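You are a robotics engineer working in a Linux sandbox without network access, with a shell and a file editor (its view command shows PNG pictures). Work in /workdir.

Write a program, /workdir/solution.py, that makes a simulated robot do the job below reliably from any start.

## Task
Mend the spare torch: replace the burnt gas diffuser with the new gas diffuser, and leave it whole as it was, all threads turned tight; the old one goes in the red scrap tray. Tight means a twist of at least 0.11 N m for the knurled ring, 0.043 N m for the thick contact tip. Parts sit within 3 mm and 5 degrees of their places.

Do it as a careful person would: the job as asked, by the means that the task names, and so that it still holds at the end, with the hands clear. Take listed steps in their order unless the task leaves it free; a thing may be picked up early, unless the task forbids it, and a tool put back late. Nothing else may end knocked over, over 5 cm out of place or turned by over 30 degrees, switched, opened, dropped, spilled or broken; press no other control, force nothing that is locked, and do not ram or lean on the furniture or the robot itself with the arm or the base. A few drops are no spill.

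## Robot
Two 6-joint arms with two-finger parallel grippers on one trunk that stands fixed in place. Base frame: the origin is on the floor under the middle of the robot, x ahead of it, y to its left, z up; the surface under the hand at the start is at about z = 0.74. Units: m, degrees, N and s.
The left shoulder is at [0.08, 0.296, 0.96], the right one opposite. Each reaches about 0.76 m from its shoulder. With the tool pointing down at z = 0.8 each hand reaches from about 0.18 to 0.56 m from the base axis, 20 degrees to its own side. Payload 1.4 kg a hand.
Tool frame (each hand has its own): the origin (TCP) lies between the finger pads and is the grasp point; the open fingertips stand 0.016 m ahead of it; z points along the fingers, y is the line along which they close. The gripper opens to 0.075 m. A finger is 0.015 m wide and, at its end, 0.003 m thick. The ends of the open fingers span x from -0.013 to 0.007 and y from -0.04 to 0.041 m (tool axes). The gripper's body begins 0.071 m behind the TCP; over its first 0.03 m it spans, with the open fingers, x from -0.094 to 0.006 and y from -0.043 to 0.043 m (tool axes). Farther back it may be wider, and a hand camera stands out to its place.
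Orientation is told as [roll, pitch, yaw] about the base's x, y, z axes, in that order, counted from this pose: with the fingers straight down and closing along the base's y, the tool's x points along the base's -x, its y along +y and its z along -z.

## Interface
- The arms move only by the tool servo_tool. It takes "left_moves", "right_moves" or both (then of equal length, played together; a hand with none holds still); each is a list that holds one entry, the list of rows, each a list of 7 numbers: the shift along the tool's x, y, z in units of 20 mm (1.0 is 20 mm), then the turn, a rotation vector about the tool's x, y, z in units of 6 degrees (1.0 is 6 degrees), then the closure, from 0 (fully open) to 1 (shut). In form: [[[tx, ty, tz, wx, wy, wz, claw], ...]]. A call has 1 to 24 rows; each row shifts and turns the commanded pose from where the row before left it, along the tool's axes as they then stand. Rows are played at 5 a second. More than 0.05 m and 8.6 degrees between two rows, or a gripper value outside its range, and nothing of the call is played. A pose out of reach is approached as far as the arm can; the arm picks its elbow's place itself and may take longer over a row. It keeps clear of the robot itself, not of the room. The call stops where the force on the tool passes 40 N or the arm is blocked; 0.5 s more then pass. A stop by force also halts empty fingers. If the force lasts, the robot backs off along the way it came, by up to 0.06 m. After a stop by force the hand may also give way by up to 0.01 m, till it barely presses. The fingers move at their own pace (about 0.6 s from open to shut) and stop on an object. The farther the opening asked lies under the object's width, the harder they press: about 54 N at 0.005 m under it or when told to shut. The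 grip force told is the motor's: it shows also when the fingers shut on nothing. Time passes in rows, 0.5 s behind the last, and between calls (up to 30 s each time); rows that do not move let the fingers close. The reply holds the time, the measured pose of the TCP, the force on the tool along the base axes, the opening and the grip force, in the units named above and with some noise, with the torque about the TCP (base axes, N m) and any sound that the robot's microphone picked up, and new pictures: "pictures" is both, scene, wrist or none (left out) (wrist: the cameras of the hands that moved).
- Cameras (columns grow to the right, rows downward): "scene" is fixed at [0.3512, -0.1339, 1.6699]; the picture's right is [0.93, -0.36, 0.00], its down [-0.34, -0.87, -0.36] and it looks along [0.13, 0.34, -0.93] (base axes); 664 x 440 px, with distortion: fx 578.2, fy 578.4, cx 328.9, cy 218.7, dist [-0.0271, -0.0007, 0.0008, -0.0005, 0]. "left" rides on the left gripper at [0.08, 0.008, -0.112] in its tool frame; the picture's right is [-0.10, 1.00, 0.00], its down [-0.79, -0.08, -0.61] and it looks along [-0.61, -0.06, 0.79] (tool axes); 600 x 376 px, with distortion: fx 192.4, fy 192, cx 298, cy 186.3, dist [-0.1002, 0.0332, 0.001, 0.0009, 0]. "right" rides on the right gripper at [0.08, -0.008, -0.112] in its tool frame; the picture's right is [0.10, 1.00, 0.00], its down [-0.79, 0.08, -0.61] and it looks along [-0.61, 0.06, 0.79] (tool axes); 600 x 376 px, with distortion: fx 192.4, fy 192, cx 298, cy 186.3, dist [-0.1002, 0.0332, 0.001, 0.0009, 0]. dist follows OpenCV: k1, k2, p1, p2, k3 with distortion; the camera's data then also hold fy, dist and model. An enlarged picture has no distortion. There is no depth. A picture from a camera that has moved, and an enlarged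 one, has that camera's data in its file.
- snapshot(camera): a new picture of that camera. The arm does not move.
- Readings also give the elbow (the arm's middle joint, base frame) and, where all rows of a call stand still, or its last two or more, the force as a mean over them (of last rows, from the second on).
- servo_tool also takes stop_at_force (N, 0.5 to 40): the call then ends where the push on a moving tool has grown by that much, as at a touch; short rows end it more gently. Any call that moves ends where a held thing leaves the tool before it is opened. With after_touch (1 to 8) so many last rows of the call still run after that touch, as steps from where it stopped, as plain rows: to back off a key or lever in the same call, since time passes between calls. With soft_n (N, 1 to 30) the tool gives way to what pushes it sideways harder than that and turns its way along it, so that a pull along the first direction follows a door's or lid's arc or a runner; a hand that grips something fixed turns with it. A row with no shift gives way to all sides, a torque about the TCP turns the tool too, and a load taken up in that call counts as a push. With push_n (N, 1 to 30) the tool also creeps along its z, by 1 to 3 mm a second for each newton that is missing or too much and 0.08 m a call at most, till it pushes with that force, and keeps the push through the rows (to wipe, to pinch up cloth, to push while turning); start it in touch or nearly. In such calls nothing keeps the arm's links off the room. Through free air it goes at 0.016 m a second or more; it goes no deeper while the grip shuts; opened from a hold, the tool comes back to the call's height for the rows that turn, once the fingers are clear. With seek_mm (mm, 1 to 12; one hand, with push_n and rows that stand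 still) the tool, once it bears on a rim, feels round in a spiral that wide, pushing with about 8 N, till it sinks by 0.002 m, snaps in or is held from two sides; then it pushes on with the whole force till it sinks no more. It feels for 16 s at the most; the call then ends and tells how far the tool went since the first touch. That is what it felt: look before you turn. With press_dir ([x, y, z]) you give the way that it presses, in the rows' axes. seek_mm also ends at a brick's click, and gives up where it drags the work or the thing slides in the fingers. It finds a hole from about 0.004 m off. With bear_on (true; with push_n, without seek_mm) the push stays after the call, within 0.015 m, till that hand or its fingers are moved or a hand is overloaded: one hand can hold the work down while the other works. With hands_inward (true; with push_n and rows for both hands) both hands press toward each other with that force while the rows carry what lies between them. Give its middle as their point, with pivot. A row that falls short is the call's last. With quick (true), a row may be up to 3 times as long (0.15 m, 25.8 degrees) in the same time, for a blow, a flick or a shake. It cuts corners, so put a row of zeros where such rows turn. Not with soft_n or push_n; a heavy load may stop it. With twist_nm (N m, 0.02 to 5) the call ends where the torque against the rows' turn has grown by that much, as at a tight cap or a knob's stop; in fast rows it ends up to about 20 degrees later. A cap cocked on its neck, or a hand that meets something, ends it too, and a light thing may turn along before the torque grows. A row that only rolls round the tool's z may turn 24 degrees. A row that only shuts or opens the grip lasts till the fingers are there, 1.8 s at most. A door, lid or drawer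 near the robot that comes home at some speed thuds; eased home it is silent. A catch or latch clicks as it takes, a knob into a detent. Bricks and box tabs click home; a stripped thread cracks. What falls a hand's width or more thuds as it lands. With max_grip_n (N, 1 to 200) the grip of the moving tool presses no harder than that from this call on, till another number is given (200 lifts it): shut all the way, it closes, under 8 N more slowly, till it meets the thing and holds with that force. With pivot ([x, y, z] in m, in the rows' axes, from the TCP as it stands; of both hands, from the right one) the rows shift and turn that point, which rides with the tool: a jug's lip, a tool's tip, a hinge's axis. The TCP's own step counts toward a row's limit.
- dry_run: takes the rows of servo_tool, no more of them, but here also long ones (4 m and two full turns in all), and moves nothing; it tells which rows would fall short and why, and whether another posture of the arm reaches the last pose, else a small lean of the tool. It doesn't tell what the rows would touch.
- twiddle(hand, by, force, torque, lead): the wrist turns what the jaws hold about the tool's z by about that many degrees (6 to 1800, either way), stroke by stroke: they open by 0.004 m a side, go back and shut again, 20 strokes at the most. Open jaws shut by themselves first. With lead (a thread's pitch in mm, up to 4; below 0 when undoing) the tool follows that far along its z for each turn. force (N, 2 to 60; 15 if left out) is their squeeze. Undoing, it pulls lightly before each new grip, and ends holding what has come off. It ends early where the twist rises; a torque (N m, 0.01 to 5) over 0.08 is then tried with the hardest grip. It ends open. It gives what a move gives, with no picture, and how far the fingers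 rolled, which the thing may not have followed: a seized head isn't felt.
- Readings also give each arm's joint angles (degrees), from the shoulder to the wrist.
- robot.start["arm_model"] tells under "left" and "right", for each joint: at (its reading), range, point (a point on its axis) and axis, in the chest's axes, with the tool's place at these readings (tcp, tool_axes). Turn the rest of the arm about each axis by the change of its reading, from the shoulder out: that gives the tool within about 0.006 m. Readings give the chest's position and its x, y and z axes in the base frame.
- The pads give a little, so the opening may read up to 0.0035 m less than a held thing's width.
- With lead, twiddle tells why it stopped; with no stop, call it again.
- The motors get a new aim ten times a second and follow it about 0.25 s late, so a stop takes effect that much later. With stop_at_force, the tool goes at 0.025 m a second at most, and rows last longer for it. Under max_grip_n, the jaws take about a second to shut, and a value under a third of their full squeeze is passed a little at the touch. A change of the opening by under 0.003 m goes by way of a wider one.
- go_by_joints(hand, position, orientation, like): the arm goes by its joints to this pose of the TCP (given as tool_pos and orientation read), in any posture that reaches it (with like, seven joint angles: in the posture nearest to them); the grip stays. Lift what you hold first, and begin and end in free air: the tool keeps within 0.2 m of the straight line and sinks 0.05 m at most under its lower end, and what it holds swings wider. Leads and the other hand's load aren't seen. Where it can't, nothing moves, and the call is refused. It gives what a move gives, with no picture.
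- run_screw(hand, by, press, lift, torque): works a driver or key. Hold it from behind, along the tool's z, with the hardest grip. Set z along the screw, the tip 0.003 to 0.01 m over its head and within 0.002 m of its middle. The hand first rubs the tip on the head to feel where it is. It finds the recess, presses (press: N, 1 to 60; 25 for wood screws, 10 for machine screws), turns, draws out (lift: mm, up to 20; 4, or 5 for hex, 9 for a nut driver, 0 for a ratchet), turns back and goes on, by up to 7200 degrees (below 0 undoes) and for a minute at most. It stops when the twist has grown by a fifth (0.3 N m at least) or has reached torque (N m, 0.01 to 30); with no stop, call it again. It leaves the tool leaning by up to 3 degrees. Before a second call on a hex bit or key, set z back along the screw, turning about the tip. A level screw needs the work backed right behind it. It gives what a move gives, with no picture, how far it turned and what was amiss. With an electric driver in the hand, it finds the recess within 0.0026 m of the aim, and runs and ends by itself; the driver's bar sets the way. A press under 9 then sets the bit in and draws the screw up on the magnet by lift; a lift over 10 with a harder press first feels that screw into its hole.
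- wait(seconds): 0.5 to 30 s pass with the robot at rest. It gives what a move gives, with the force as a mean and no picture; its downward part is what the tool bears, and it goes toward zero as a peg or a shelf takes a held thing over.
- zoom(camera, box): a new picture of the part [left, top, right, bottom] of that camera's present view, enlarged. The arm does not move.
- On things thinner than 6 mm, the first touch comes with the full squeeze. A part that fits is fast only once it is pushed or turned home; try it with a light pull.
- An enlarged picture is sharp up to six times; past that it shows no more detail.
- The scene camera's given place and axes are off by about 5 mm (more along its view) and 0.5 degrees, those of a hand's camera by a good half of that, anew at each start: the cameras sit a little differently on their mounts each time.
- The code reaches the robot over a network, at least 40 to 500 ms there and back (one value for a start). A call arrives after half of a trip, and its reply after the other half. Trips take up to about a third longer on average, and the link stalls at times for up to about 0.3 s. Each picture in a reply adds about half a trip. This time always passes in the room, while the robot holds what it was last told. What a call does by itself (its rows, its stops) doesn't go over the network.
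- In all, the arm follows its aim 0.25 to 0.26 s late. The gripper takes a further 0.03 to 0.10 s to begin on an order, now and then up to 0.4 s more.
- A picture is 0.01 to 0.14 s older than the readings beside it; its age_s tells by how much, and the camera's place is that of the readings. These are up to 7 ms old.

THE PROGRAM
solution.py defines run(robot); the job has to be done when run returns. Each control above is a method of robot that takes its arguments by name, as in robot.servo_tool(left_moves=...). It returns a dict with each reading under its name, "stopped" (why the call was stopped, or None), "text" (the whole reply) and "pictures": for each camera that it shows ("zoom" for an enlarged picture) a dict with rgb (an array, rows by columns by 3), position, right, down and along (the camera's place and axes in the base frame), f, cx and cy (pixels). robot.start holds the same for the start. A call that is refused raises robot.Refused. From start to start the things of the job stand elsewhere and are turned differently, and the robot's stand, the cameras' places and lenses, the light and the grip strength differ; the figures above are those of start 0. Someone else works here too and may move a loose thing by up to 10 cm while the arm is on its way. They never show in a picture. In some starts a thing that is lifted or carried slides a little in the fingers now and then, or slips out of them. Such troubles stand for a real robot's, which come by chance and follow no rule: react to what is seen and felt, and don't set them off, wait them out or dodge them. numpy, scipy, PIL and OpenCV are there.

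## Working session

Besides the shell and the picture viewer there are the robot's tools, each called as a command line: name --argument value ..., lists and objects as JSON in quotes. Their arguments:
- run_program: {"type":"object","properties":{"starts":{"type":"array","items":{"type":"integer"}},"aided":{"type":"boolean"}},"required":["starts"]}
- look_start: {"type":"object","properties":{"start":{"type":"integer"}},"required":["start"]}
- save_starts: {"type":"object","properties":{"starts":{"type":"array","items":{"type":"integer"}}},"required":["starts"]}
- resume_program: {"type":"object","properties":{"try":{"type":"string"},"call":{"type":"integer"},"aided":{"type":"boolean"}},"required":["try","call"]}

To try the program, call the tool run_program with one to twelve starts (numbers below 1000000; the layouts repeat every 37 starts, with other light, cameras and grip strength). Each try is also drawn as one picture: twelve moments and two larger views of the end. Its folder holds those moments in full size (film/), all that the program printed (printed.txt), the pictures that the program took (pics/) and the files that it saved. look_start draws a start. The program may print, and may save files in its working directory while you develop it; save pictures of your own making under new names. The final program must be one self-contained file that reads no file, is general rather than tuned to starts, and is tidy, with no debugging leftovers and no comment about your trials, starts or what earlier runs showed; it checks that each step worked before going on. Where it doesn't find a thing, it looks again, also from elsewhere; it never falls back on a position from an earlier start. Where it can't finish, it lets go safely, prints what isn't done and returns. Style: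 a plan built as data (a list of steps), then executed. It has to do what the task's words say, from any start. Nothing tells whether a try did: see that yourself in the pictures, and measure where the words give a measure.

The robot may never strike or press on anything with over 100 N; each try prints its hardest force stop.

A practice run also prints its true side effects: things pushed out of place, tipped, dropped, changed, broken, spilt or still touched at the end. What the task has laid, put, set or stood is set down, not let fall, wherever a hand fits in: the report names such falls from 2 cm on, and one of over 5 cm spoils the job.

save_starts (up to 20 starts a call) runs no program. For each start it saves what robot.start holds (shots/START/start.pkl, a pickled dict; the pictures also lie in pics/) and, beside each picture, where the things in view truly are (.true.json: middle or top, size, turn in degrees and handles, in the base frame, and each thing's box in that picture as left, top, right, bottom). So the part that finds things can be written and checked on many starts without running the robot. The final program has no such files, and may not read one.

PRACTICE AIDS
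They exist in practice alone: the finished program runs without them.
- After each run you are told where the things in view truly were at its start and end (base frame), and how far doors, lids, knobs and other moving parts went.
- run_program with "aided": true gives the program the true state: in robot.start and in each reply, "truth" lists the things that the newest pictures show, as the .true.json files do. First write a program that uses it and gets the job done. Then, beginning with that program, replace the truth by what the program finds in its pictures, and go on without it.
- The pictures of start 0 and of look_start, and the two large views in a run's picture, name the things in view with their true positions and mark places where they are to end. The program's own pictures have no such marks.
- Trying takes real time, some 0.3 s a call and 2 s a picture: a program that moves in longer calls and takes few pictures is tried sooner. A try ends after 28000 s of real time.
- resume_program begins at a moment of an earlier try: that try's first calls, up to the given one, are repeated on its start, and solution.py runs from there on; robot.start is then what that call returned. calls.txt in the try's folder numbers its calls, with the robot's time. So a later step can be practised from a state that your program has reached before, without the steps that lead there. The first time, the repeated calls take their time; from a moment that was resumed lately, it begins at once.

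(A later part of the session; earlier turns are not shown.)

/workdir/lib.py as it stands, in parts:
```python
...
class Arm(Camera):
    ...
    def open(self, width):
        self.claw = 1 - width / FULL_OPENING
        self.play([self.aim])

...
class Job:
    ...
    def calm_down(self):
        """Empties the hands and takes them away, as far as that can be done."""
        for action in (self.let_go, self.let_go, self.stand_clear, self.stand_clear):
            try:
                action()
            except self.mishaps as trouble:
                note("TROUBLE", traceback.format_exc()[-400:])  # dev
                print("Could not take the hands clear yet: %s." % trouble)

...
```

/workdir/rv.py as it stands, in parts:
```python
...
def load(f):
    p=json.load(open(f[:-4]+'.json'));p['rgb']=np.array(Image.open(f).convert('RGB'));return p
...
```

```bash
cd /workdir && cp -r src src_042 && awk '/STEP 10 /,/STEP 11 /' runs/042_start113/dbg.txt | grep -v " settle \| locate \| plate \| tray " | sed 's/TROUBLE.*Trouble:/TROUBLE/' | cut -c1-170 | head -110; cat tr.py
```

```text
#446 p121 757s STEP 10 start the contact tip in its thread
#446 p121 757s fetch left contact tip 11.3 [0. 4. 0.]
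#452 p123 767s spot left contact tip [-16.58 135.15 4.01] [-16.14 134.71 4.01 0. -0. ] 0.682
#456 p125 773s approached 1.15 [-16.14 134.71 4.01] [-17.2 135. 15.8 -16.8 -3.8 -0.1] foot [-17.21 134.95 2.8 ] [-1.7 0.4 0.7] -0.04 29.6 0
#459 p126 776s grasped [-17. 134.7 15.9 -16.9 -3.9 -0. ] foot [-16.14 134.71 4.01] [-1. 0.1 -0.4] 0.01 11.4 24.3
#460 p126 779s slid [-16.58 135.15 22.01] [-16.5 135.5 33.9 -16.7 -4.1 -0. ] foot [-15.53 135.53 22.08] [0. -0.2 -2. ] -0.03 11.3 30.9
#462 p128 779s inspect contact tip [0.1 0.3 -11.9 0. 3.9 0. ] [-0.2 -0. -11.9 -0. 4.5 -0. ] 0.759 [0.1 -0.1 -12.4 -0. 4.8 -0.1] 0.75
#463 p128 784s !! servo_tool stopped in row 12 (left hand): the held thing left the tool; the commanded pose is now the measured one ['heard: thud', 'stopped in row 12 (l
#464 p128 785s TROUBLE a move ended early (stopped in row 12 (left hand): the held thing left the tool; the commanded pose is now the measured one)
#472 p130 793s make_out scene contact tip [-16.35 134.98 4. ] [-21.09 137.7 23. ] [-0. -0. 1.] 0.2
#473 p131 793s make_out scene contact tip [-64.5 139.5 -10. ] [-62.1 139.31 7.2 ] [-0.96 -0.28 -0.04] 0.662
#473 p131 793s straddle left 0.593 [0. -0. 0.] 34.7 True
#479 p133 809s make_out left contact tip [-62.1 139.31 -10. ] [-65.19 138.41 6.9 ] [-0.96 -0.27 -0.02] 0.727
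#479 p133 809s straddle left 3.88 [0. -0. 0.] 34.3 True
#485 p134 823s slid [-65.19 138.41 -6. ] [-64.1 138.2 -1.2 15.9 0.3 0.1] foot [-64.11 138.16 -1.2 ] [-0.4 0.1 6.2] 0.01 29.9 0
#486 p134 825s slid [-65.19 138.41 -6.11] [-63.9 138.7 -1.2 16. 0.2 0. ] foot [-63.92 138.73 -1.17] [0.3 -0. 8.8] 0.01 29.9 0
#487 p134 827s slid [-65.19 138.41 -11.01] [-64.3 137.7 -1.6 15.9 0.2 -0. ] foot [-64.25 137.72 -1.65] [-0.5 1.4 10.2] 0.01 29.8 0.2
#488 p134 830s slid [-65.19 138.41 -15.92] [-64.1 138.5 -2. 16. 0.3 -0. ] foot [-64.06 138.53 -1.98] [-1.2 0.7 12.2] 0 29.8 0.1
#495 p135 845s slid [-190. 260. -6.] [-189.7 259.6 -1.8 -60.7 0. -0.1] foot [-189.66 259.62 -1.84] [-0.9 -0.4 8. ] -0.02 11.5 31.9
#496 p135 846s slid [-190. 260. -4.86] [-189.6 259.3 -1.9 -60.8 0.1 -0.1] foot [-189.64 259.33 -1.9 ] [-0.5 -0.6 7.7] 0 11.5 31.7
#497 p135 848s slid [-190. 260. -7.89] [-189.2 260.1 -2.4 -60.7 0.1 0. ] foot [-189.18 260.09 -2.37] [-1. -1.5 9.2] -0.01 11.5 31.6
#498 p135 851s slid [-190. 260. -10.91] [-187.9 258.8 -6.3 -60.6 -0.4 -0.1] foot [-187.91 258.77 -6.32] [-0.7 -1. 8.1] 0 11.3 31.3
#499 p135 852s slid [-190. 260. -13.93] [-187.6 258.3 -7.2 -60.7 -0.4 0. ] foot [-187.63 258.28 -7.16] [-1.2 -1. 12. ] 0.02 11.3 31.3
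#503 p135 860s slid [-191.06 264.38 -5.76] [-193.1 263.6 -6.3 -59. -30.3 -0.6] foot [-193.1 263.62 -6.28] [0.2 -0.7 1.7] 0.01 30.2 0.1
#504 p135 862s slid [-191.06 264.38 -8.6 ] [-192.8 262.9 -6.3 -59. -30.5 -0.7] foot [-192.77 262.94 -6.31] [-3.3 1.2 7.2] 0.07 30.2 0
#506 p135 865s regripped [24.1 0.6 -11. -0.8 -59.7 -0.7] [-192.3 264.1 -6.6 -59.1 -30.3 -0.5] foot [-178.33 241.71 -4. ] [-0.2 0.1 0.2] 0.01 11.1 26.1
#512 p137 878s inspect contact tip [24.1 0.6 -11. -0.8 -59.7 -0.7] [25.8 -0.3 -11. 0. -60.1 -0. ] 0.585 [26.1 -0.3 -7.9 0.2 -64. -0.2] 0.644
#513 p137 881s slid [-17.3 135.6 18. ] [-17.1 137.9 45.4 -107. 59.8 -0.1] foot [-18.38 134.76 17.58] [-3.3 3.4 0.9] 0.05 11.1 26.1
#524 p140 902s approached 1.4 [-15.96 134.61 16. ] [-15. 137.5 43.6 -106.1 60.1 -0.2] foot [-16.18 134.41 15.8 ] [-0.7 0.3 0.1] -0.11 11.1 26.5
#525 p140 904s heaved -10.8 -1.15 [-14.8 138.7 42.5 -106.8 60.9 -0.6] foot [-15.97 136.09 14.61] [-2.6 2.4 4.7] -0.05 11.1 25.9
#526 p140 910s wiggled [-14.5 139.5 43.6 -107.4 61.4 -1.3] foot [-15.79 137.07 15.69] [-3.4 2.6 4.7] -0.08 11.1 26.6
#528 p141 912s slid [-17.3 135.6 18. ] [-16.3 138.9 44.1 -107.8 60.2 -0.8] foot [-17.77 135.97 16.3 ] [2.4 -2.9 -1.9] 0 11.1 27.2
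#529 p142 912s inspect contact tip [25.8 -0.3 -11. 0. -60.1 -0. ] [25. -0.1 -11. -0.3 -59.3 0.3] 0.481 [33.8 -0.6 -19. -1.1 -61.5 1.3] 0.75
#535 p144 923s approached 1.15 [-15.96 134.61 16. ] [-14.2 138.3 43.4 -107.2 59.4 -0.1] foot [-15.32 135.29 16.31] [-1. 0.4 -0.4] -0.01 11.1 25.9
#536 p144 926s heaved -11.3 -1.18 [-13.8 140.2 42.2 -108.6 60.8 -1.1] foot [-14.89 137.86 15.05] [-2.8 1.5 4.3] 0.02 11.1 26.7
#537 p144 931s wiggled [-14. 139.7 42.6 -108.8 61. -1.5] foot [-15.17 137.46 15.42] [-3.3 3.6 4.1] -0.08 11.1 26.2
#539 p145 933s slid [-17.3 135.6 18. ] [-15.9 137.3 43.3 -106.1 59.3 0.7] foot [-16.78 134.15 16.17] [3.2 -3.2 -1.9] -0.05 11.1 26.1
#540 p146 933s inspect contact tip [25. -0.1 -11. -0.3 -59.3 0.3] [25.8 -0.3 -11. 0.2 -60.2 -0.3] 0.632 [31.3 -0.5 -17. -0.9 -60.4 1.1] 0.736
#548 p148 948s approached 1.15 [-15.79 135.18 17.04] [-14.5 138.7 45.9 -107.3 60.7 -0.1] foot [-15.66 135.97 18.03] [-2.2 2. 1.4] -0.01 11.1 26.4
#549 p148 951s heaved -13 -3.71 [-15.6 139.8 42.2 -108.2 60.9 -1.2] foot [-17. 137.17 14.31] [-3.2 2.5 5.1] 0 11.1 26.2
#550 p148 956s wiggled [-14.3 139.8 44.4 -109.1 61.8 -1.7] foot [-15.68 137.72 16.49] [-2.5 1.4 4.5] -0.03 11.1 26.2
#552 p149 958s slid [-17.3 135.6 18. ] [-17.4 137.7 43. -108.1 60.3 -1.1] foot [-18.89 134.85 15.14] [3.7 -3.6 -1.9] -0.02 11.1 26
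#553 p150 958s inspect contact tip [25.8 -0.3 -11. 0.2 -60.2 -0.3] [26.4 -0.3 -11. 0. -61. -0. ] 0.623 [34.6 -0.6 -20.3 -1.2 -60. 1.4] 0.821
#573 p154 998s approached 1.7 [-16.13 134.05 14.95] [-15.3 137.4 43.7 -108.8 60.6 -0.1] foot [-16.68 134.28 15.28] [1.2 -0.8 0. ] -0.05 11.1 26.1
#574 p154 1001s heaved -10.3 -1.86 [-15.8 138.5 41.9 -109.3 60.8 -0.8] foot [-17.3 135.54 13.41] [-2.1 1. 6.1] 0.01 11.1 26.1
#575 p154 1006s wiggled [-15.2 137.8 43.8 -110.4 61.6 -1.6] foot [-16.69 135.29 15.33] [-0.9 0.4 7.2] 0 11.1 26.3
#577 p155 1008s slid [-17.3 135.6 18. ] [-16.5 141.3 42.6 -107.5 60.3 -1.5] foot [-18.14 138.1 14.15] [-3.6 3. 1.1] -0.03 11.1 25.9
#578 p156 1008s inspect contact tip [26.4 -0.3 -11. 0. -61. -0. ] [25.6 -0.2 -11. -0.1 -60.2 0.1] 0.519 [37.6 -0.6 -21.7 -0.4 -62.8 0.4] 0.817
#584 p158 1020s approached 1.15 [-15.63 135.7 18. ] [-13.9 138.4 47.5 -106.4 60. -0.9] foot [-15.15 135.39 19.74] [-4.6 2.5 0.3] -0.23 11.1 26.5
#585 p158 1022s heaved -14.7 -4.89 [-15.1 140.3 42.6 -107.9 60.7 -2.4] foot [-16.64 137.69 14.82] [-4.2 3.3 4. ] -0.06 11.1 26.2
#586 p158 1027s wiggled [-14.5 140.4 43.7 -108.4 61.2 -2.7] foot [-16.04 138.08 15.92] [0.7 0.1 4.9] 0.07 11.1 26.6
#588 p159 1030s slid [-17.3 135.6 18. ] [-17.2 141.1 42. -109.2 60.6 -2.5] foot [-18.79 138.49 14.29] [3.8 -3.4 -1.1] 0.02 11.1 26.8
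#589 p160 1030s inspect contact tip [25.6 -0.2 -11. -0.1 -60.2 0.1] [26.9 -0.4 -11. -0. -61.8 0. ] 0.74 [34.3 -0.6 -19.3 -1.1 -62. 1.3] 0.808
#594 p162 1038s approached 1.15 [-16.28 133.57 13.97] [-15.5 135.7 43.3 -106.3 61.5 0.6] foot [-16.59 132.8 14.4 ] [-2.2 2.8 1.9] 0.06 11.1 26.1
#595 p162 1041s heaved -9.4 -0.187 [-15.7 135.8 43.2 -106.7 61.4 0.1] foot [-16.99 132.89 14.22] [-2.8 1.7 5.2] -0.05 11.1 26.1
#596 p162 1046s wiggled [-15.3 135.7 44.2 -107.5 61.9 -0.7] foot [-16.69 133.03 15.23] [-2.7 1.6 4.7] -0.08 11.1 26.1
#598 p163 1048s slid [-17.3 135.6 18. ] [-15.1 140.5 44. -107.3 61.8 -0.6] foot [-16.47 137.81 15.09] [3.2 -4.3 -1. ] -0.04 11.1 26.2
#599 p164 1048s inspect contact tip [26.9 -0.4 -11. -0. -61.8 0. ] [26.7 -0.5 -11.1 0.4 -61.6 -0.4] 0.692 [38.2 -0.7 -22.1 -0.2 -63.5 0.3] 0.779
#599 p164 1048s TROUBLE the contact tip does not go into its place
#605 p166 1057s inspect contact tip [26.7 -0.5 -11.1 0.4 -61.6 -0.4] [26.1 -0.2 -11.1 0. -60.8 -0.1] 0.585 [33.4 -0.5 -17.8 -1.2 -62.6 1.3] 0.76
#606 p166 1059s slid [-17.3 135.6 18. ] [-16.6 139.6 46. -107.1 60.6 -0.4] foot [-17.78 136.58 17.8 ] [-3.4 3.7 0.9] 0.01 11.1 26.3
#613 p168 1072s approached 1.15 [-15.96 134.61 16. ] [-14.5 137.2 44.2 -107.2 61. 0.4] foot [-15.52 134.35 15.95] [0.1 0. -0.6] -0.01 11.1 26.5
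#614 p168 1075s heaved -10.9 -1.34 [-14.7 138.1 42.8 -107.7 61.1 -0.2] foot [-15.87 135.38 14.61] [-1.2 0.4 4.9] 0.01 11.1 26
#615 p168 1080s wiggled [-14.7 138.6 43.6 -108.3 61.6 -0.7] foot [-15.89 136.15 15.33] [-1.8 2.4 4.9] 0 11.1 25.9
#617 p169 1082s slid [-17.3 135.6 18. ] [-19.9 144.7 42.3 -107.9 60.8 -1.9] foot [-21.39 141.86 14.11] [2.7 -3. -1.9] -0.05 11.1 26.6
#618 p170 1082s inspect contact tip [26.1 -0.2 -11.1 0. -60.8 -0.1] [26.2 -0. -11.1 -0.7 -60.9 0.8] 0.472 [33.8 -0.6 -18.2 -0.9 -62.6 1. ] 0.779
#621 p172 1086s approached 1.15 [-15.96 134.61 16. ] [-13.4 138.1 45.4 -108. 60.9 -0.6] foot [-14.48 135.23 17.13] [-1.8 2.3 0.5] 0.03 11.1 26
#622 p172 1088s heaved -12.1 -2.28 [-13.9 139.6 43.1 -108.5 61.1 -1.2] foot [-15.13 136.83 14.84] [-0.8 0.6 5. ] 0.05 11.1 26.1
#623 p172 1094s wiggled [-13.3 139.6 44.4 -109.1 61.7 -1.6] foot [-14.46 137.18 16.04] [-2.4 0.8 4.7] -0.01 11.1 26.5
#625 p173 1096s slid [-17.3 135.6 18. ] [-17. 139.1 43.8 -107.5 60.6 -1.4] foot [-18.32 136.1 15.57] [-0.1 -0. -2. ] -0.03 11.1 26.9
#626 p174 1096s inspect contact tip [26.2 -0. -11.1 -0.7 -60.9 0.8] [27. -0.3 -11.1 -0.2 -61.8 0.2] 0.577 [35.5 -0.6 -20.4 -1. -61.1 1.2] 0.788
#633 p176 1109s approached 1.15 [-15.8 135.15 17.06] [-15.2 138.6 45.6 -107.6 61.7 -0.2] foot [-16.42 135.75 16.59] [-0.4 0.9 -0.3] 0.03 11.1 26.4
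#634 p176 1112s heaved -11.6 -1.31 [-14.9 139.4 44.3 -107.7 61.8 -0.3] foot [-16.16 136.66 15.27] [-0.9 0.6 5.5] 0 11.1 26.4
#635 p176 1117s wiggled [-14.3 139. 45.4 -108.6 62.3 -1. ] foot [-15.61 136.55 16.36] [-2.1 1.5 6. ] 0 11.1 26
#637 p177 1119s slid [-17.3 135.6 18. ] [-16. 137.4 46.3 -106.5 61.1 -0.2] foot [-17.26 134.27 17.27] [-0.9 0.8 -1.4] -0.05 11.1 26.4
#638 p178 1119s inspect contact tip [27. -0.3 -11.1 -0.2 -61.8 0.2] [26.3 -0.3 -11.1 -0.2 -61. 0.2] 0.604 [30.2 -0.6 -15.6 -0.2 -60.6 0.3] 0.774
#645 p181 1130s approached 1.4 [-16.13 134.05 14.95] [-15.3 136.8 42.3 -107.1 60.9 -0.6] foot [-16.56 133.94 13.97] [-1.3 2.1 -0.1] -0.02 11.1 25.7
#646 p181 1133s heaved -8.97 -0.0691 [-15.1 137.2 42.2 -107.4 60.9 -1. ] foot [-16.45 134.38 13.9 ] [-3.8 3.4 4.9] -0.06 11.1 26.3
#647 p181 1138s wiggled [-13.9 137.8 43.5 -107.5 61.5 -0.8] foot [-15.14 135.29 15.17] [-3.7 3.8 5.1] -0.02 11.1 26.2
#649 p182 1140s slid [-17.3 135.6 18. ] [-15.8 137.8 42.1 -107.8 60.7 -1.1] foot [-17.28 134.85 13.78] [3.4 -4. -1.8] 0.02 11.1 26.2
#650 p183 1140s inspect contact tip [26.3 -0.3 -11.1 -0.2 -61. 0.2] [25.7 -0.2 -11.1 0. -60.3 -0. ] 0.519 [34.6 -0.5 -19.7 -1.5 -60.8 1.7] 0.783
#659 p186 1156s approached 1.4 [-15.63 135.7 18. ] [-13.5 138. 45.6 -106.4 59.8 -0.3] foot [-14.68 134.81 17.82] [-0.6 1.6 -0.7] -0.03 11.1 26.4
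#660 p186 1159s heaved -12.8 -3.13 [-14.3 139.3 42.5 -108. 60.8 -1.7] foot [-15.7 136.76 14.65] [-4.5 3.3 4.4] -0.09 11.1 26.6
#661 p186 1164s wiggled [-13.9 139.7 43.2 -108.4 61.1 -2.2] foot [-15.32 137.27 15.39] [-4.2 3.2 4.6] -0.09 11.1 26.1
#663 p187 1166s slid [-17.3 135.6 18. ] [-15.6 139.4 42.6 -107.7 60.8 -0.9] foot [-16.77 136.81 14.8 ] [4.3 -3.6 -1.9] 0.01 11.1 26.2
#664 p188 1166s inspect contact tip [25.7 -0.2 -11.1 0. -60.3 -0. ] [26.1 -0.1 -11.1 -0.5 -60.7 0.6] 0.5 [31.7 -0.5 -17.3 -1.2 -60.9 1.3] 0.779
#669 p190 1175s approached 1.15 [-16.29 133.53 13.99] [-15.1 136.7 42.3 -107.4 60.6 -0.3] foot [-16.14 133.73 14.15] [-1.8 2.5 0.2] -0.01 11.1 26.1
#670 p190 1177s heaved -9.15 0.308 [-14.4 136.9 42.6 -108.1 60.9 -1. ] foot [-15.6 134.15 14.44] [-3.1 2.2 5.4] -0.08 11.1 26.2
#671 p190 1182s wiggled [-13.5 137.2 44. -108.3 61.5 -1. ] foot [-14.61 134.71 15.75] [-4.5 2.6 4.9] -0.06 11.1 26.8
#673 p191 1185s slid [-17.3 135.6 18. ] [-16.1 139.5 42.4 -107.3 60.6 -1. ] foot [-17.29 136.55 14.27] [3.4 -3.6 -2.1] -0.05 11.1 26.7
#674 p192 1185s inspect contact tip [26.1 -0.1 -11.1 -0.5 -60.7 0.6] [26.2 -0.1 -11.1 -0.4 -60.8 0.4] 0.557 [33.6 -0.6 -18.4 -0.9 -62.1 1.1] 0.827
#675 p192 1187s slid [-17.33 136.53 9.07] [-15.3 140.2 42.1 -107.2 60.8 -0.9] foot [-16.44 137.32 13.83] [-3.7 2.9 4.7] -0.18 11.1 25.9
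#682 p194 1196s make_out scene contact tip [-16.44 137.32 4. ] [-19.03 137.58 23. ] [0. -0. 1.] 0.22
#683 p195 1196s make_out scene contact tip [-109.5 259.5 -10. ] [-109.87 261.22 9. ] [0. -0. 1.] 0.38
#684 p196 1196s make_out scene contact tip [-109.5 261. -10. ] [-109.7 261.25 9. ] [-0. -0. 1.] 0.36
#685 p197 1196s make_out scene contact tip [6. -232.5 0. ] [7.1 -235.06 19. ] [0. 0. 1.] 0.538
#685 p197 1196s fetch left contact tip -inf [0. -0. 0.]
#685 p197 1196s fetch left contact tip -inf [0. -0. 0.]
#685 p197 1196s fetch right contact tip 12 [0. -0. 0.]
#692 p199 1225s spot right contact tip [7.1 -235.06 0. ] [11.26 -240.82 0. 0. 0. ] 0.417
#692 p199 1225s TROUBLE the contact tip is not where it was
#697 p201 1232s make_out scene contact tip [7.1 -235.06 0. ] [7.88 -235.25 19. ] [0. 0. 1.] 0.594
#697 p201 1232s fetch left contact tip -inf [0. -0. 0.]
#697 p201 1232s fetch left contact tip -inf [0. -0. 0.]
#697 p201 1232s fetch right contact tip 12 [0. -0. 0.]
#704 p203 1253s spot right contact tip [7.88 -235.25 0. ] [6.65 -230.82 -0. -0. -0. ] 0.491
#709 p205 1260s approached 1.15 [6.65 -230.82 -0. ] [6.5 -231.4 13.2 -24.8 -0. -0.3] foot [6.43 -231.41 0.17] [-0.8 -0.2 -0. ] 0.01 30.3 0.1
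#711 p205 1263s TROUBLE the contact tip is not in the fingers
#719 p207 1274s make_out scene contact tip [6.72 -231. 0. ] [9.67 -231.8 19. ] [0. 0. 1.] 0.632
#719 p207 1274s fetch left contact tip -inf [0. -0. 0.]
import sys,pickle,glob
log=pickle.load(open(glob.glob('runs/%s*'%sys.argv[1])[0]+'/log.pkl','rb'));last={}
for i,(n,k,r) in enumerate(log):
    for t in r.get('truth') or []:
        if any(a in t['name'] for a in sys.argv[2:]):
            v=(t.get('centre'),t['yaw'],t.get('tilt'))
            if last.get(t['name'])!=v: print(i,t['name'],*v)
            last[t['name']]=v
```

```bash
cd /workdir && python3 tr.py 042_start113 "contact tip" | awk '$1>=440' | cut -c1-100 | awk 'NR<24 || NR%12==0' ; python3 rv.py 042_start113 3 0.7 133 134 135 136 137 141 142 194 197
```

```text
460 thick contact tip [0.486, 0.184, 0.791] -170.0 0
463 thick contact tip [0.44, 0.189, 0.752] -42.0 117
488 thick contact tip [0.44, 0.189, 0.752] -43.0 117
490 thick contact tip [0.44, 0.188, 0.752] -48.0 117
491 thick contact tip [0.439, 0.188, 0.862] -48.0 117
493 thick contact tip [0.312, 0.307, 0.758] -124.0 117
494 thick contact tip [0.313, 0.307, 0.757] -124.0 117
495 thick contact tip [0.314, 0.307, 0.752] -124.0 117
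497 thick contact tip [0.314, 0.307, 0.751] -125.0 116
498 thick contact tip [0.315, 0.306, 0.748] -135.0 106
499 thick contact tip [0.315, 0.306, 0.748] -137.0 103
501 thick contact tip [0.317, 0.305, 0.746] -150.0 90
506 thick contact tip [0.316, 0.304, 0.746] -148.0 90
507 thick contact tip [0.317, 0.304, 0.862] -148.0 90
509 thick contact tip [0.474, 0.191, 0.871] 121.0 9
510 thick contact tip [0.487, 0.182, 0.792] 119.0 4
513 thick contact tip [0.484, 0.186, 0.785] 119.0 2
515 thick contact tip [0.483, 0.187, 0.781] 118.0 1
516 thick contact tip [0.486, 0.186, 0.785] 119.0 2
517 thick contact tip [0.487, 0.186, 0.784] 119.0 2
518 thick contact tip [0.487, 0.186, 0.785] 118.0 1
519 thick contact tip [0.485, 0.186, 0.782] 119.0 1
520 thick contact tip [0.488, 0.181, 0.785] 119.0 2
522 thick contact tip [0.487, 0.187, 0.783] 120.0 2
543 thick contact tip [0.49, 0.182, 0.787] 118.0 3
560 thick contact tip [0.491, 0.176, 0.789] 118.0 4
575 thick contact tip [0.486, 0.185, 0.782] 117.0 2
595 thick contact tip [0.486, 0.184, 0.782] 119.0 2
614 thick contact tip [0.487, 0.186, 0.781] 118.0 2
634 thick contact tip [0.486, 0.187, 0.783] 118.0 2
655 thick contact tip [0.487, 0.188, 0.783] 119.0 2
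673 thick contact tip [0.486, 0.188, 0.781] 119.0 1
```

View /workdir/tmp/m.png

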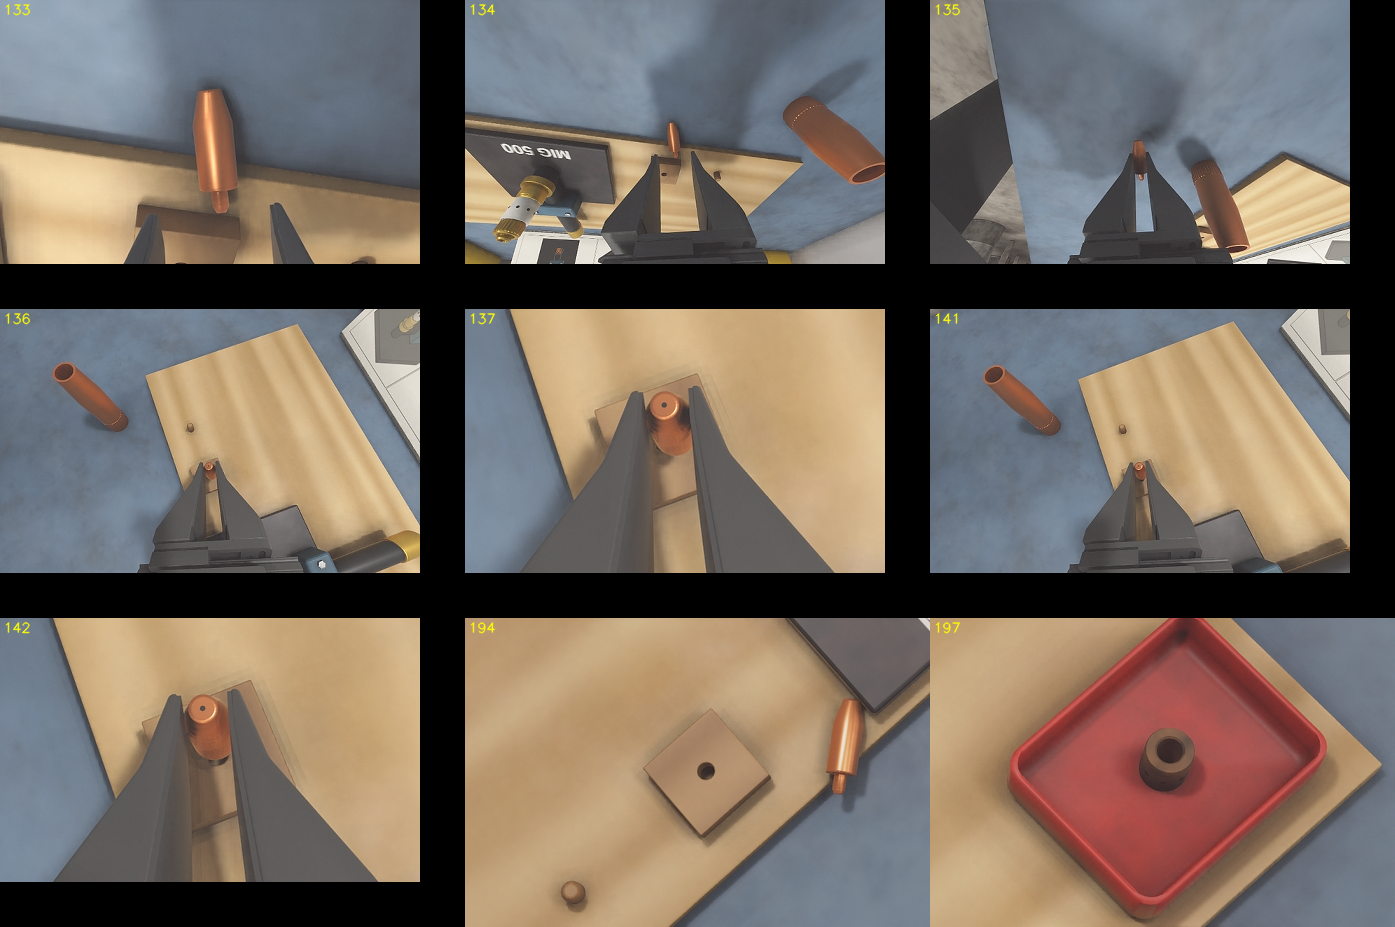

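```bash
cd /workdir && for d in runs/02[2-9]_start* runs/03[0-4]_start* runs/04*_start*; do if grep -q "left the tool\|has slid" $d/printed.txt; then echo "$d: $(grep "left the tool\|has slid" $d/printed.txt | sed 's/Could not //; s/ yet: a move.*/ OUT/; s/ yet: .*slid.*/ slid/' | tr '\n' ';') $(tail -1 $d/printed.txt | cut -c1-20)"; fi; done; ls -d runs/02[2-9]_start* runs/03[0-4]_start* runs/04*_start* | wc -l; ls runs | cut -c1-3 | uniq | tr '\n' ' '; cat > tmp/miss.py <<'E'
import pickle,re,numpy as np,sys
d='runs/042_start113';log=pickle.load(open(d+'/log.pkl','rb'));txt=open(d+'/dbg.txt').read()
def tr(i):
    return [(t['centre'],t['tilt']) for t in log[i][2].get('truth') or [] if 'contact tip' in t['name']]
for m in re.finditer(r'#(\d+) \S+ \S+ (heaved|grasped).*foot \[(.*?)\]',txt):
    if 450<int(m[1])<680: print(m[1],m[2],m[3],tr(int(m[1])))
E
python3 tmp/miss.py
```

```text
runs/022_start37: pull the nozzle off OUT; Could not pull the n
runs/023_start37: recover slid;recover OUT; 3 False
runs/023_start45: recover OUT; 3 True
runs/026_start40: stand the contact tip in its holder OUT; The torch is mended.
runs/026_start51: pull the nozzle off slid; The torch is mended.
runs/027_start48: slide the new diffuser on slid;press the nozzle on slid; The torch is mended.
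runs/028_start113: pull the nozzle off slid;stand the contact tip in its holder OUT; The torch is mended.
runs/028_start76: stand the contact tip in its holder OUT;stand the contact tip in its holder slid;stand the contact tip in its holder slid; Not done: stand the 
runs/028_start81: unscrew the knurled ring OUT; Not done: start the 
runs/030_start113: pull the nozzle off slid; Not done: start the 
runs/031_start113: pull the nozzle off OUT;pull the nozzle off OUT;stand the contact tip in its holder OUT; Not done: start the 
runs/032_start113: press the nozzle on slid; The torch is mended.
runs/032_start76: stand the contact tip in its holder OUT;stand the contact tip in its holder OUT;start the contact tip in its thread slid; Not done: start the 
runs/033_start111: pull the nozzle off slid; The torch is mended.
runs/033_start112: press the nozzle on OUT; The torch is mended.
runs/034_start20: pull the nozzle off slid; The torch is mended.
runs/034_start26: start the contact tip in its thread slid; The torch is mended.
runs/034_start29: press the nozzle on OUT;press the nozzle on OUT; The torch is mended.
runs/042_start113: start the contact tip in its thread OUT; Not done: start the 
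104
002 003 004 005 006 007 008 009 010 011 012 013 014 015 016 017 018 019 020 021 022 023 024 025 026 027 028 029 030 031 032 033 034 041 042 459 grasped -16.14 134.71 4.01 [([0.486, 0.184, 0.773], 0)]
525 heaved -15.97 136.09 14.61 [([0.487, 0.186, 0.781], 2)]
536 heaved -14.89 137.86 15.05 [([0.488, 0.188, 0.781], 2)]
549 heaved -17. 137.17 14.31 [([0.486, 0.188, 0.781], 2)]
574 heaved -17.3 135.54 13.41 [([0.486, 0.186, 0.781], 2)]
585 heaved -16.64 137.69 14.82 [([0.486, 0.188, 0.781], 1)]
595 heaved -16.99 132.89 14.22 [([0.486, 0.184, 0.782], 2)]
614 heaved -15.87 135.38 14.61 [([0.487, 0.186, 0.781], 2)]
622 heaved -15.13 136.83 14.84 [([0.487, 0.187, 0.781], 1)]
634 heaved -16.16 136.66 15.27 [([0.486, 0.187, 0.783], 2)]
646 heaved -16.45 134.38 13.9  [([0.487, 0.185, 0.781], 1)]
660 heaved -15.7 136.76 14.65 [([0.487, 0.187, 0.781], 1)]
670 heaved -15.6 134.15 14.44 [([0.487, 0.185, 0.781], 1)]
```

```bash
cd /workdir && for f in e17 e18 e19 e20; do echo "== $f"; cat $f.py | head -50; done; cat src/a_base.py | sed -n 1,90p
```

```text
== e17

def topple(job, part, rng):
    """dev: lay a part on its side somewhere, as a drop would"""
    hand = job.fetch(part, job.before([job.main]), [job.main])
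    place = job.before([hand]) + [0, .03, 0]
    hand.turn = rng.uniform(-60, 60)
    job.go(hand, place + UP * .026)
    hand.move(hand.hand @ pose([0, 0, 0], 0, 25 if part is TIP else 55))
    hand.release()
    job.loose[part] = place
    job.stand_clear()

def main(robot):
    job = Job(robot)
    rng = np.random.default_rng(int(abs(robot.start['left_tool_pos'][0]) * 1e4))
    for number, step in enumerate(PLAN[:6]):
        note("STEP", number, step.words)
        if not job.does(step): return
        if number in (0, 3, 5):
            try:
                topple(job, step.part, rng)
                checkpoint("t%d" % number, (job, number))
                job.recover(step.part)
                print(step.part.name, 'stands')
            except Trouble as t:
                note("TROUBLE", traceback.format_exc()[-400:]); print(step.part.name, t)
                job.let_go(); job.stand_clear()
== e18

def _reaches(self, goal):
    joints, miss = self.solve(goal, self.chain.home)
    return (56 if np.hypot(*goal[:2,3])<0.05 else 36) < joints[ELBOW] < 150 and joints[WRIST] < 80 and miss < 4
Hand.reaches=_reaches
main=run
== e19

def main(robot):
    h=Hand(robot,'left'); h.fold(0)
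    def q(e): return np.array([10.,62-e/2,e,75-e/2,90,0])
    h.jump(h.chain.forward(q(62))[0])
    for rep in range(2):
        for es in (range(58,17,-4),range(22,63,4)):
            for e in es:
                h.play([*np.linspace(h.aim,q(e),5)[1:],q(e),q(e)])
                a=np.array(h.reply['left_joint angles'])[JOINTS]
                if rep: h.play([q(e)]*20)
                b=np.array(h.reply['left_joint angles'])[JOINTS]
                note(e,(q(e)-a)[1:4],(q(e)-b)[1:4])
    h.fold(0)
== e20

# forced troubles in start_thread (once per part) plus short reach
def _reaches(self, goal):
    joints, miss = self.solve(goal, self.chain.home)
    return (52 if np.hypot(*goal[:2,3])<0.05 else 36) < joints[ELBOW] < 150 and joints[WRIST] < 80 and miss < 4
Hand.reaches=_reaches
_st=Hand.start_thread; DONE=set()
def st(self):
    _st(self)
    if self.part not in DONE:
        DONE.add(self.part); raise Trouble("forced")
Hand.start_thread=st
_ph=Hand.press_home
def ph(self):
    r=_ph(self)
    if self.part not in DONE:
        DONE.add(self.part); raise Trouble("forced")
    return r
Hand.press_home=ph
main=run
"""Mends the spare MIG torch: takes its front end apart, swaps the gas diffuser and rebuilds it.

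Places are told in the bench frame: its origin lies on the board's top face under the torch's
stem, x points away from the robot and z up. Units are metres, degrees and newtons.
"""
import itertools
from collections import namedtuple

import cv2
import numpy as np
from scipy import ndimage
from scipy.spatial.transform import Rotation

UP = np.array([0.0, 0.0, 1.0])
MM = 1e-3


class Trouble(Exception):
    """A step did not work."""


# ---------------------------------------------------------------- geometry

def frame(axes=np.eye(3), origin=(0, 0, 0)):
    out = np.eye(4)
    out[:3, :3], out[:3, 3] = axes, origin
    return out


def rotation(vector):
    """Matrix of a rotation vector given in degrees."""
    return cv2.Rodrigues(np.radians(np.asarray(vector, float)))[0]


def rotation_vector(matrix):
    skew = (matrix - matrix.T)[[2, 0, 1], [1, 2, 0]] / 2
    sine = np.linalg.norm(skew)
    return skew / max(sine, 1e-15) * np.degrees(np.arctan2(sine, (np.trace(matrix) - 1) / 2))


def pose(origin, yaw=0.0, pitch=0.0, roll=0.0):
    return frame(rotation([0, 0, yaw]) @ rotation([0, pitch, 0]) @ rotation([roll, 0, 0]), origin)


def angles(at):
    """Yaw, pitch and roll of a pose."""
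    return np.degrees([np.arctan2(at[1, 0], at[0, 0]), -np.arcsin(np.clip(at[2, 0], -1, 1)),
                       np.arctan2(at[2, 1], at[2, 2])])


def inverse(at):
    return frame(at[:3, :3].T, -at[:3, :3].T @ at[:3, 3])


def carry(at, points):
    return np.asarray(points, float) @ at[:3, :3].T + at[:3, 3]


def shifted(at, by):
    return frame(at[:3, :3], at[:3, 3] + by)


def nudged(at, twist):
    """A pose shifted by twist[:3] and turned about its own origin by twist[3:6]."""
    return frame(rotation(twist[3:6]) @ at[:3, :3], at[:3, 3] + twist[:3])


def gap(start, goal):
    """The twist that nudges start onto goal."""
    return np.r_[goal[:3, 3] - start[:3, 3], rotation_vector(goal[:3, :3] @ start[:3, :3].T)]


def best(choices):
    """The choice whose first entry, its merit, is highest."""
    return max(choices, key=lambda choice: choice[0])


def unit(vectors):
    return vectors / (np.linalg.norm(vectors, axis=-1, keepdims=True) + 1e-12)


def slopes(function, at, step=1e-5):
    """Jacobian of a function, by differences."""
    here = function(at)
    return np.stack([(function(at + step * e) - here) / step for e in np.eye(len(at))], -1)
```

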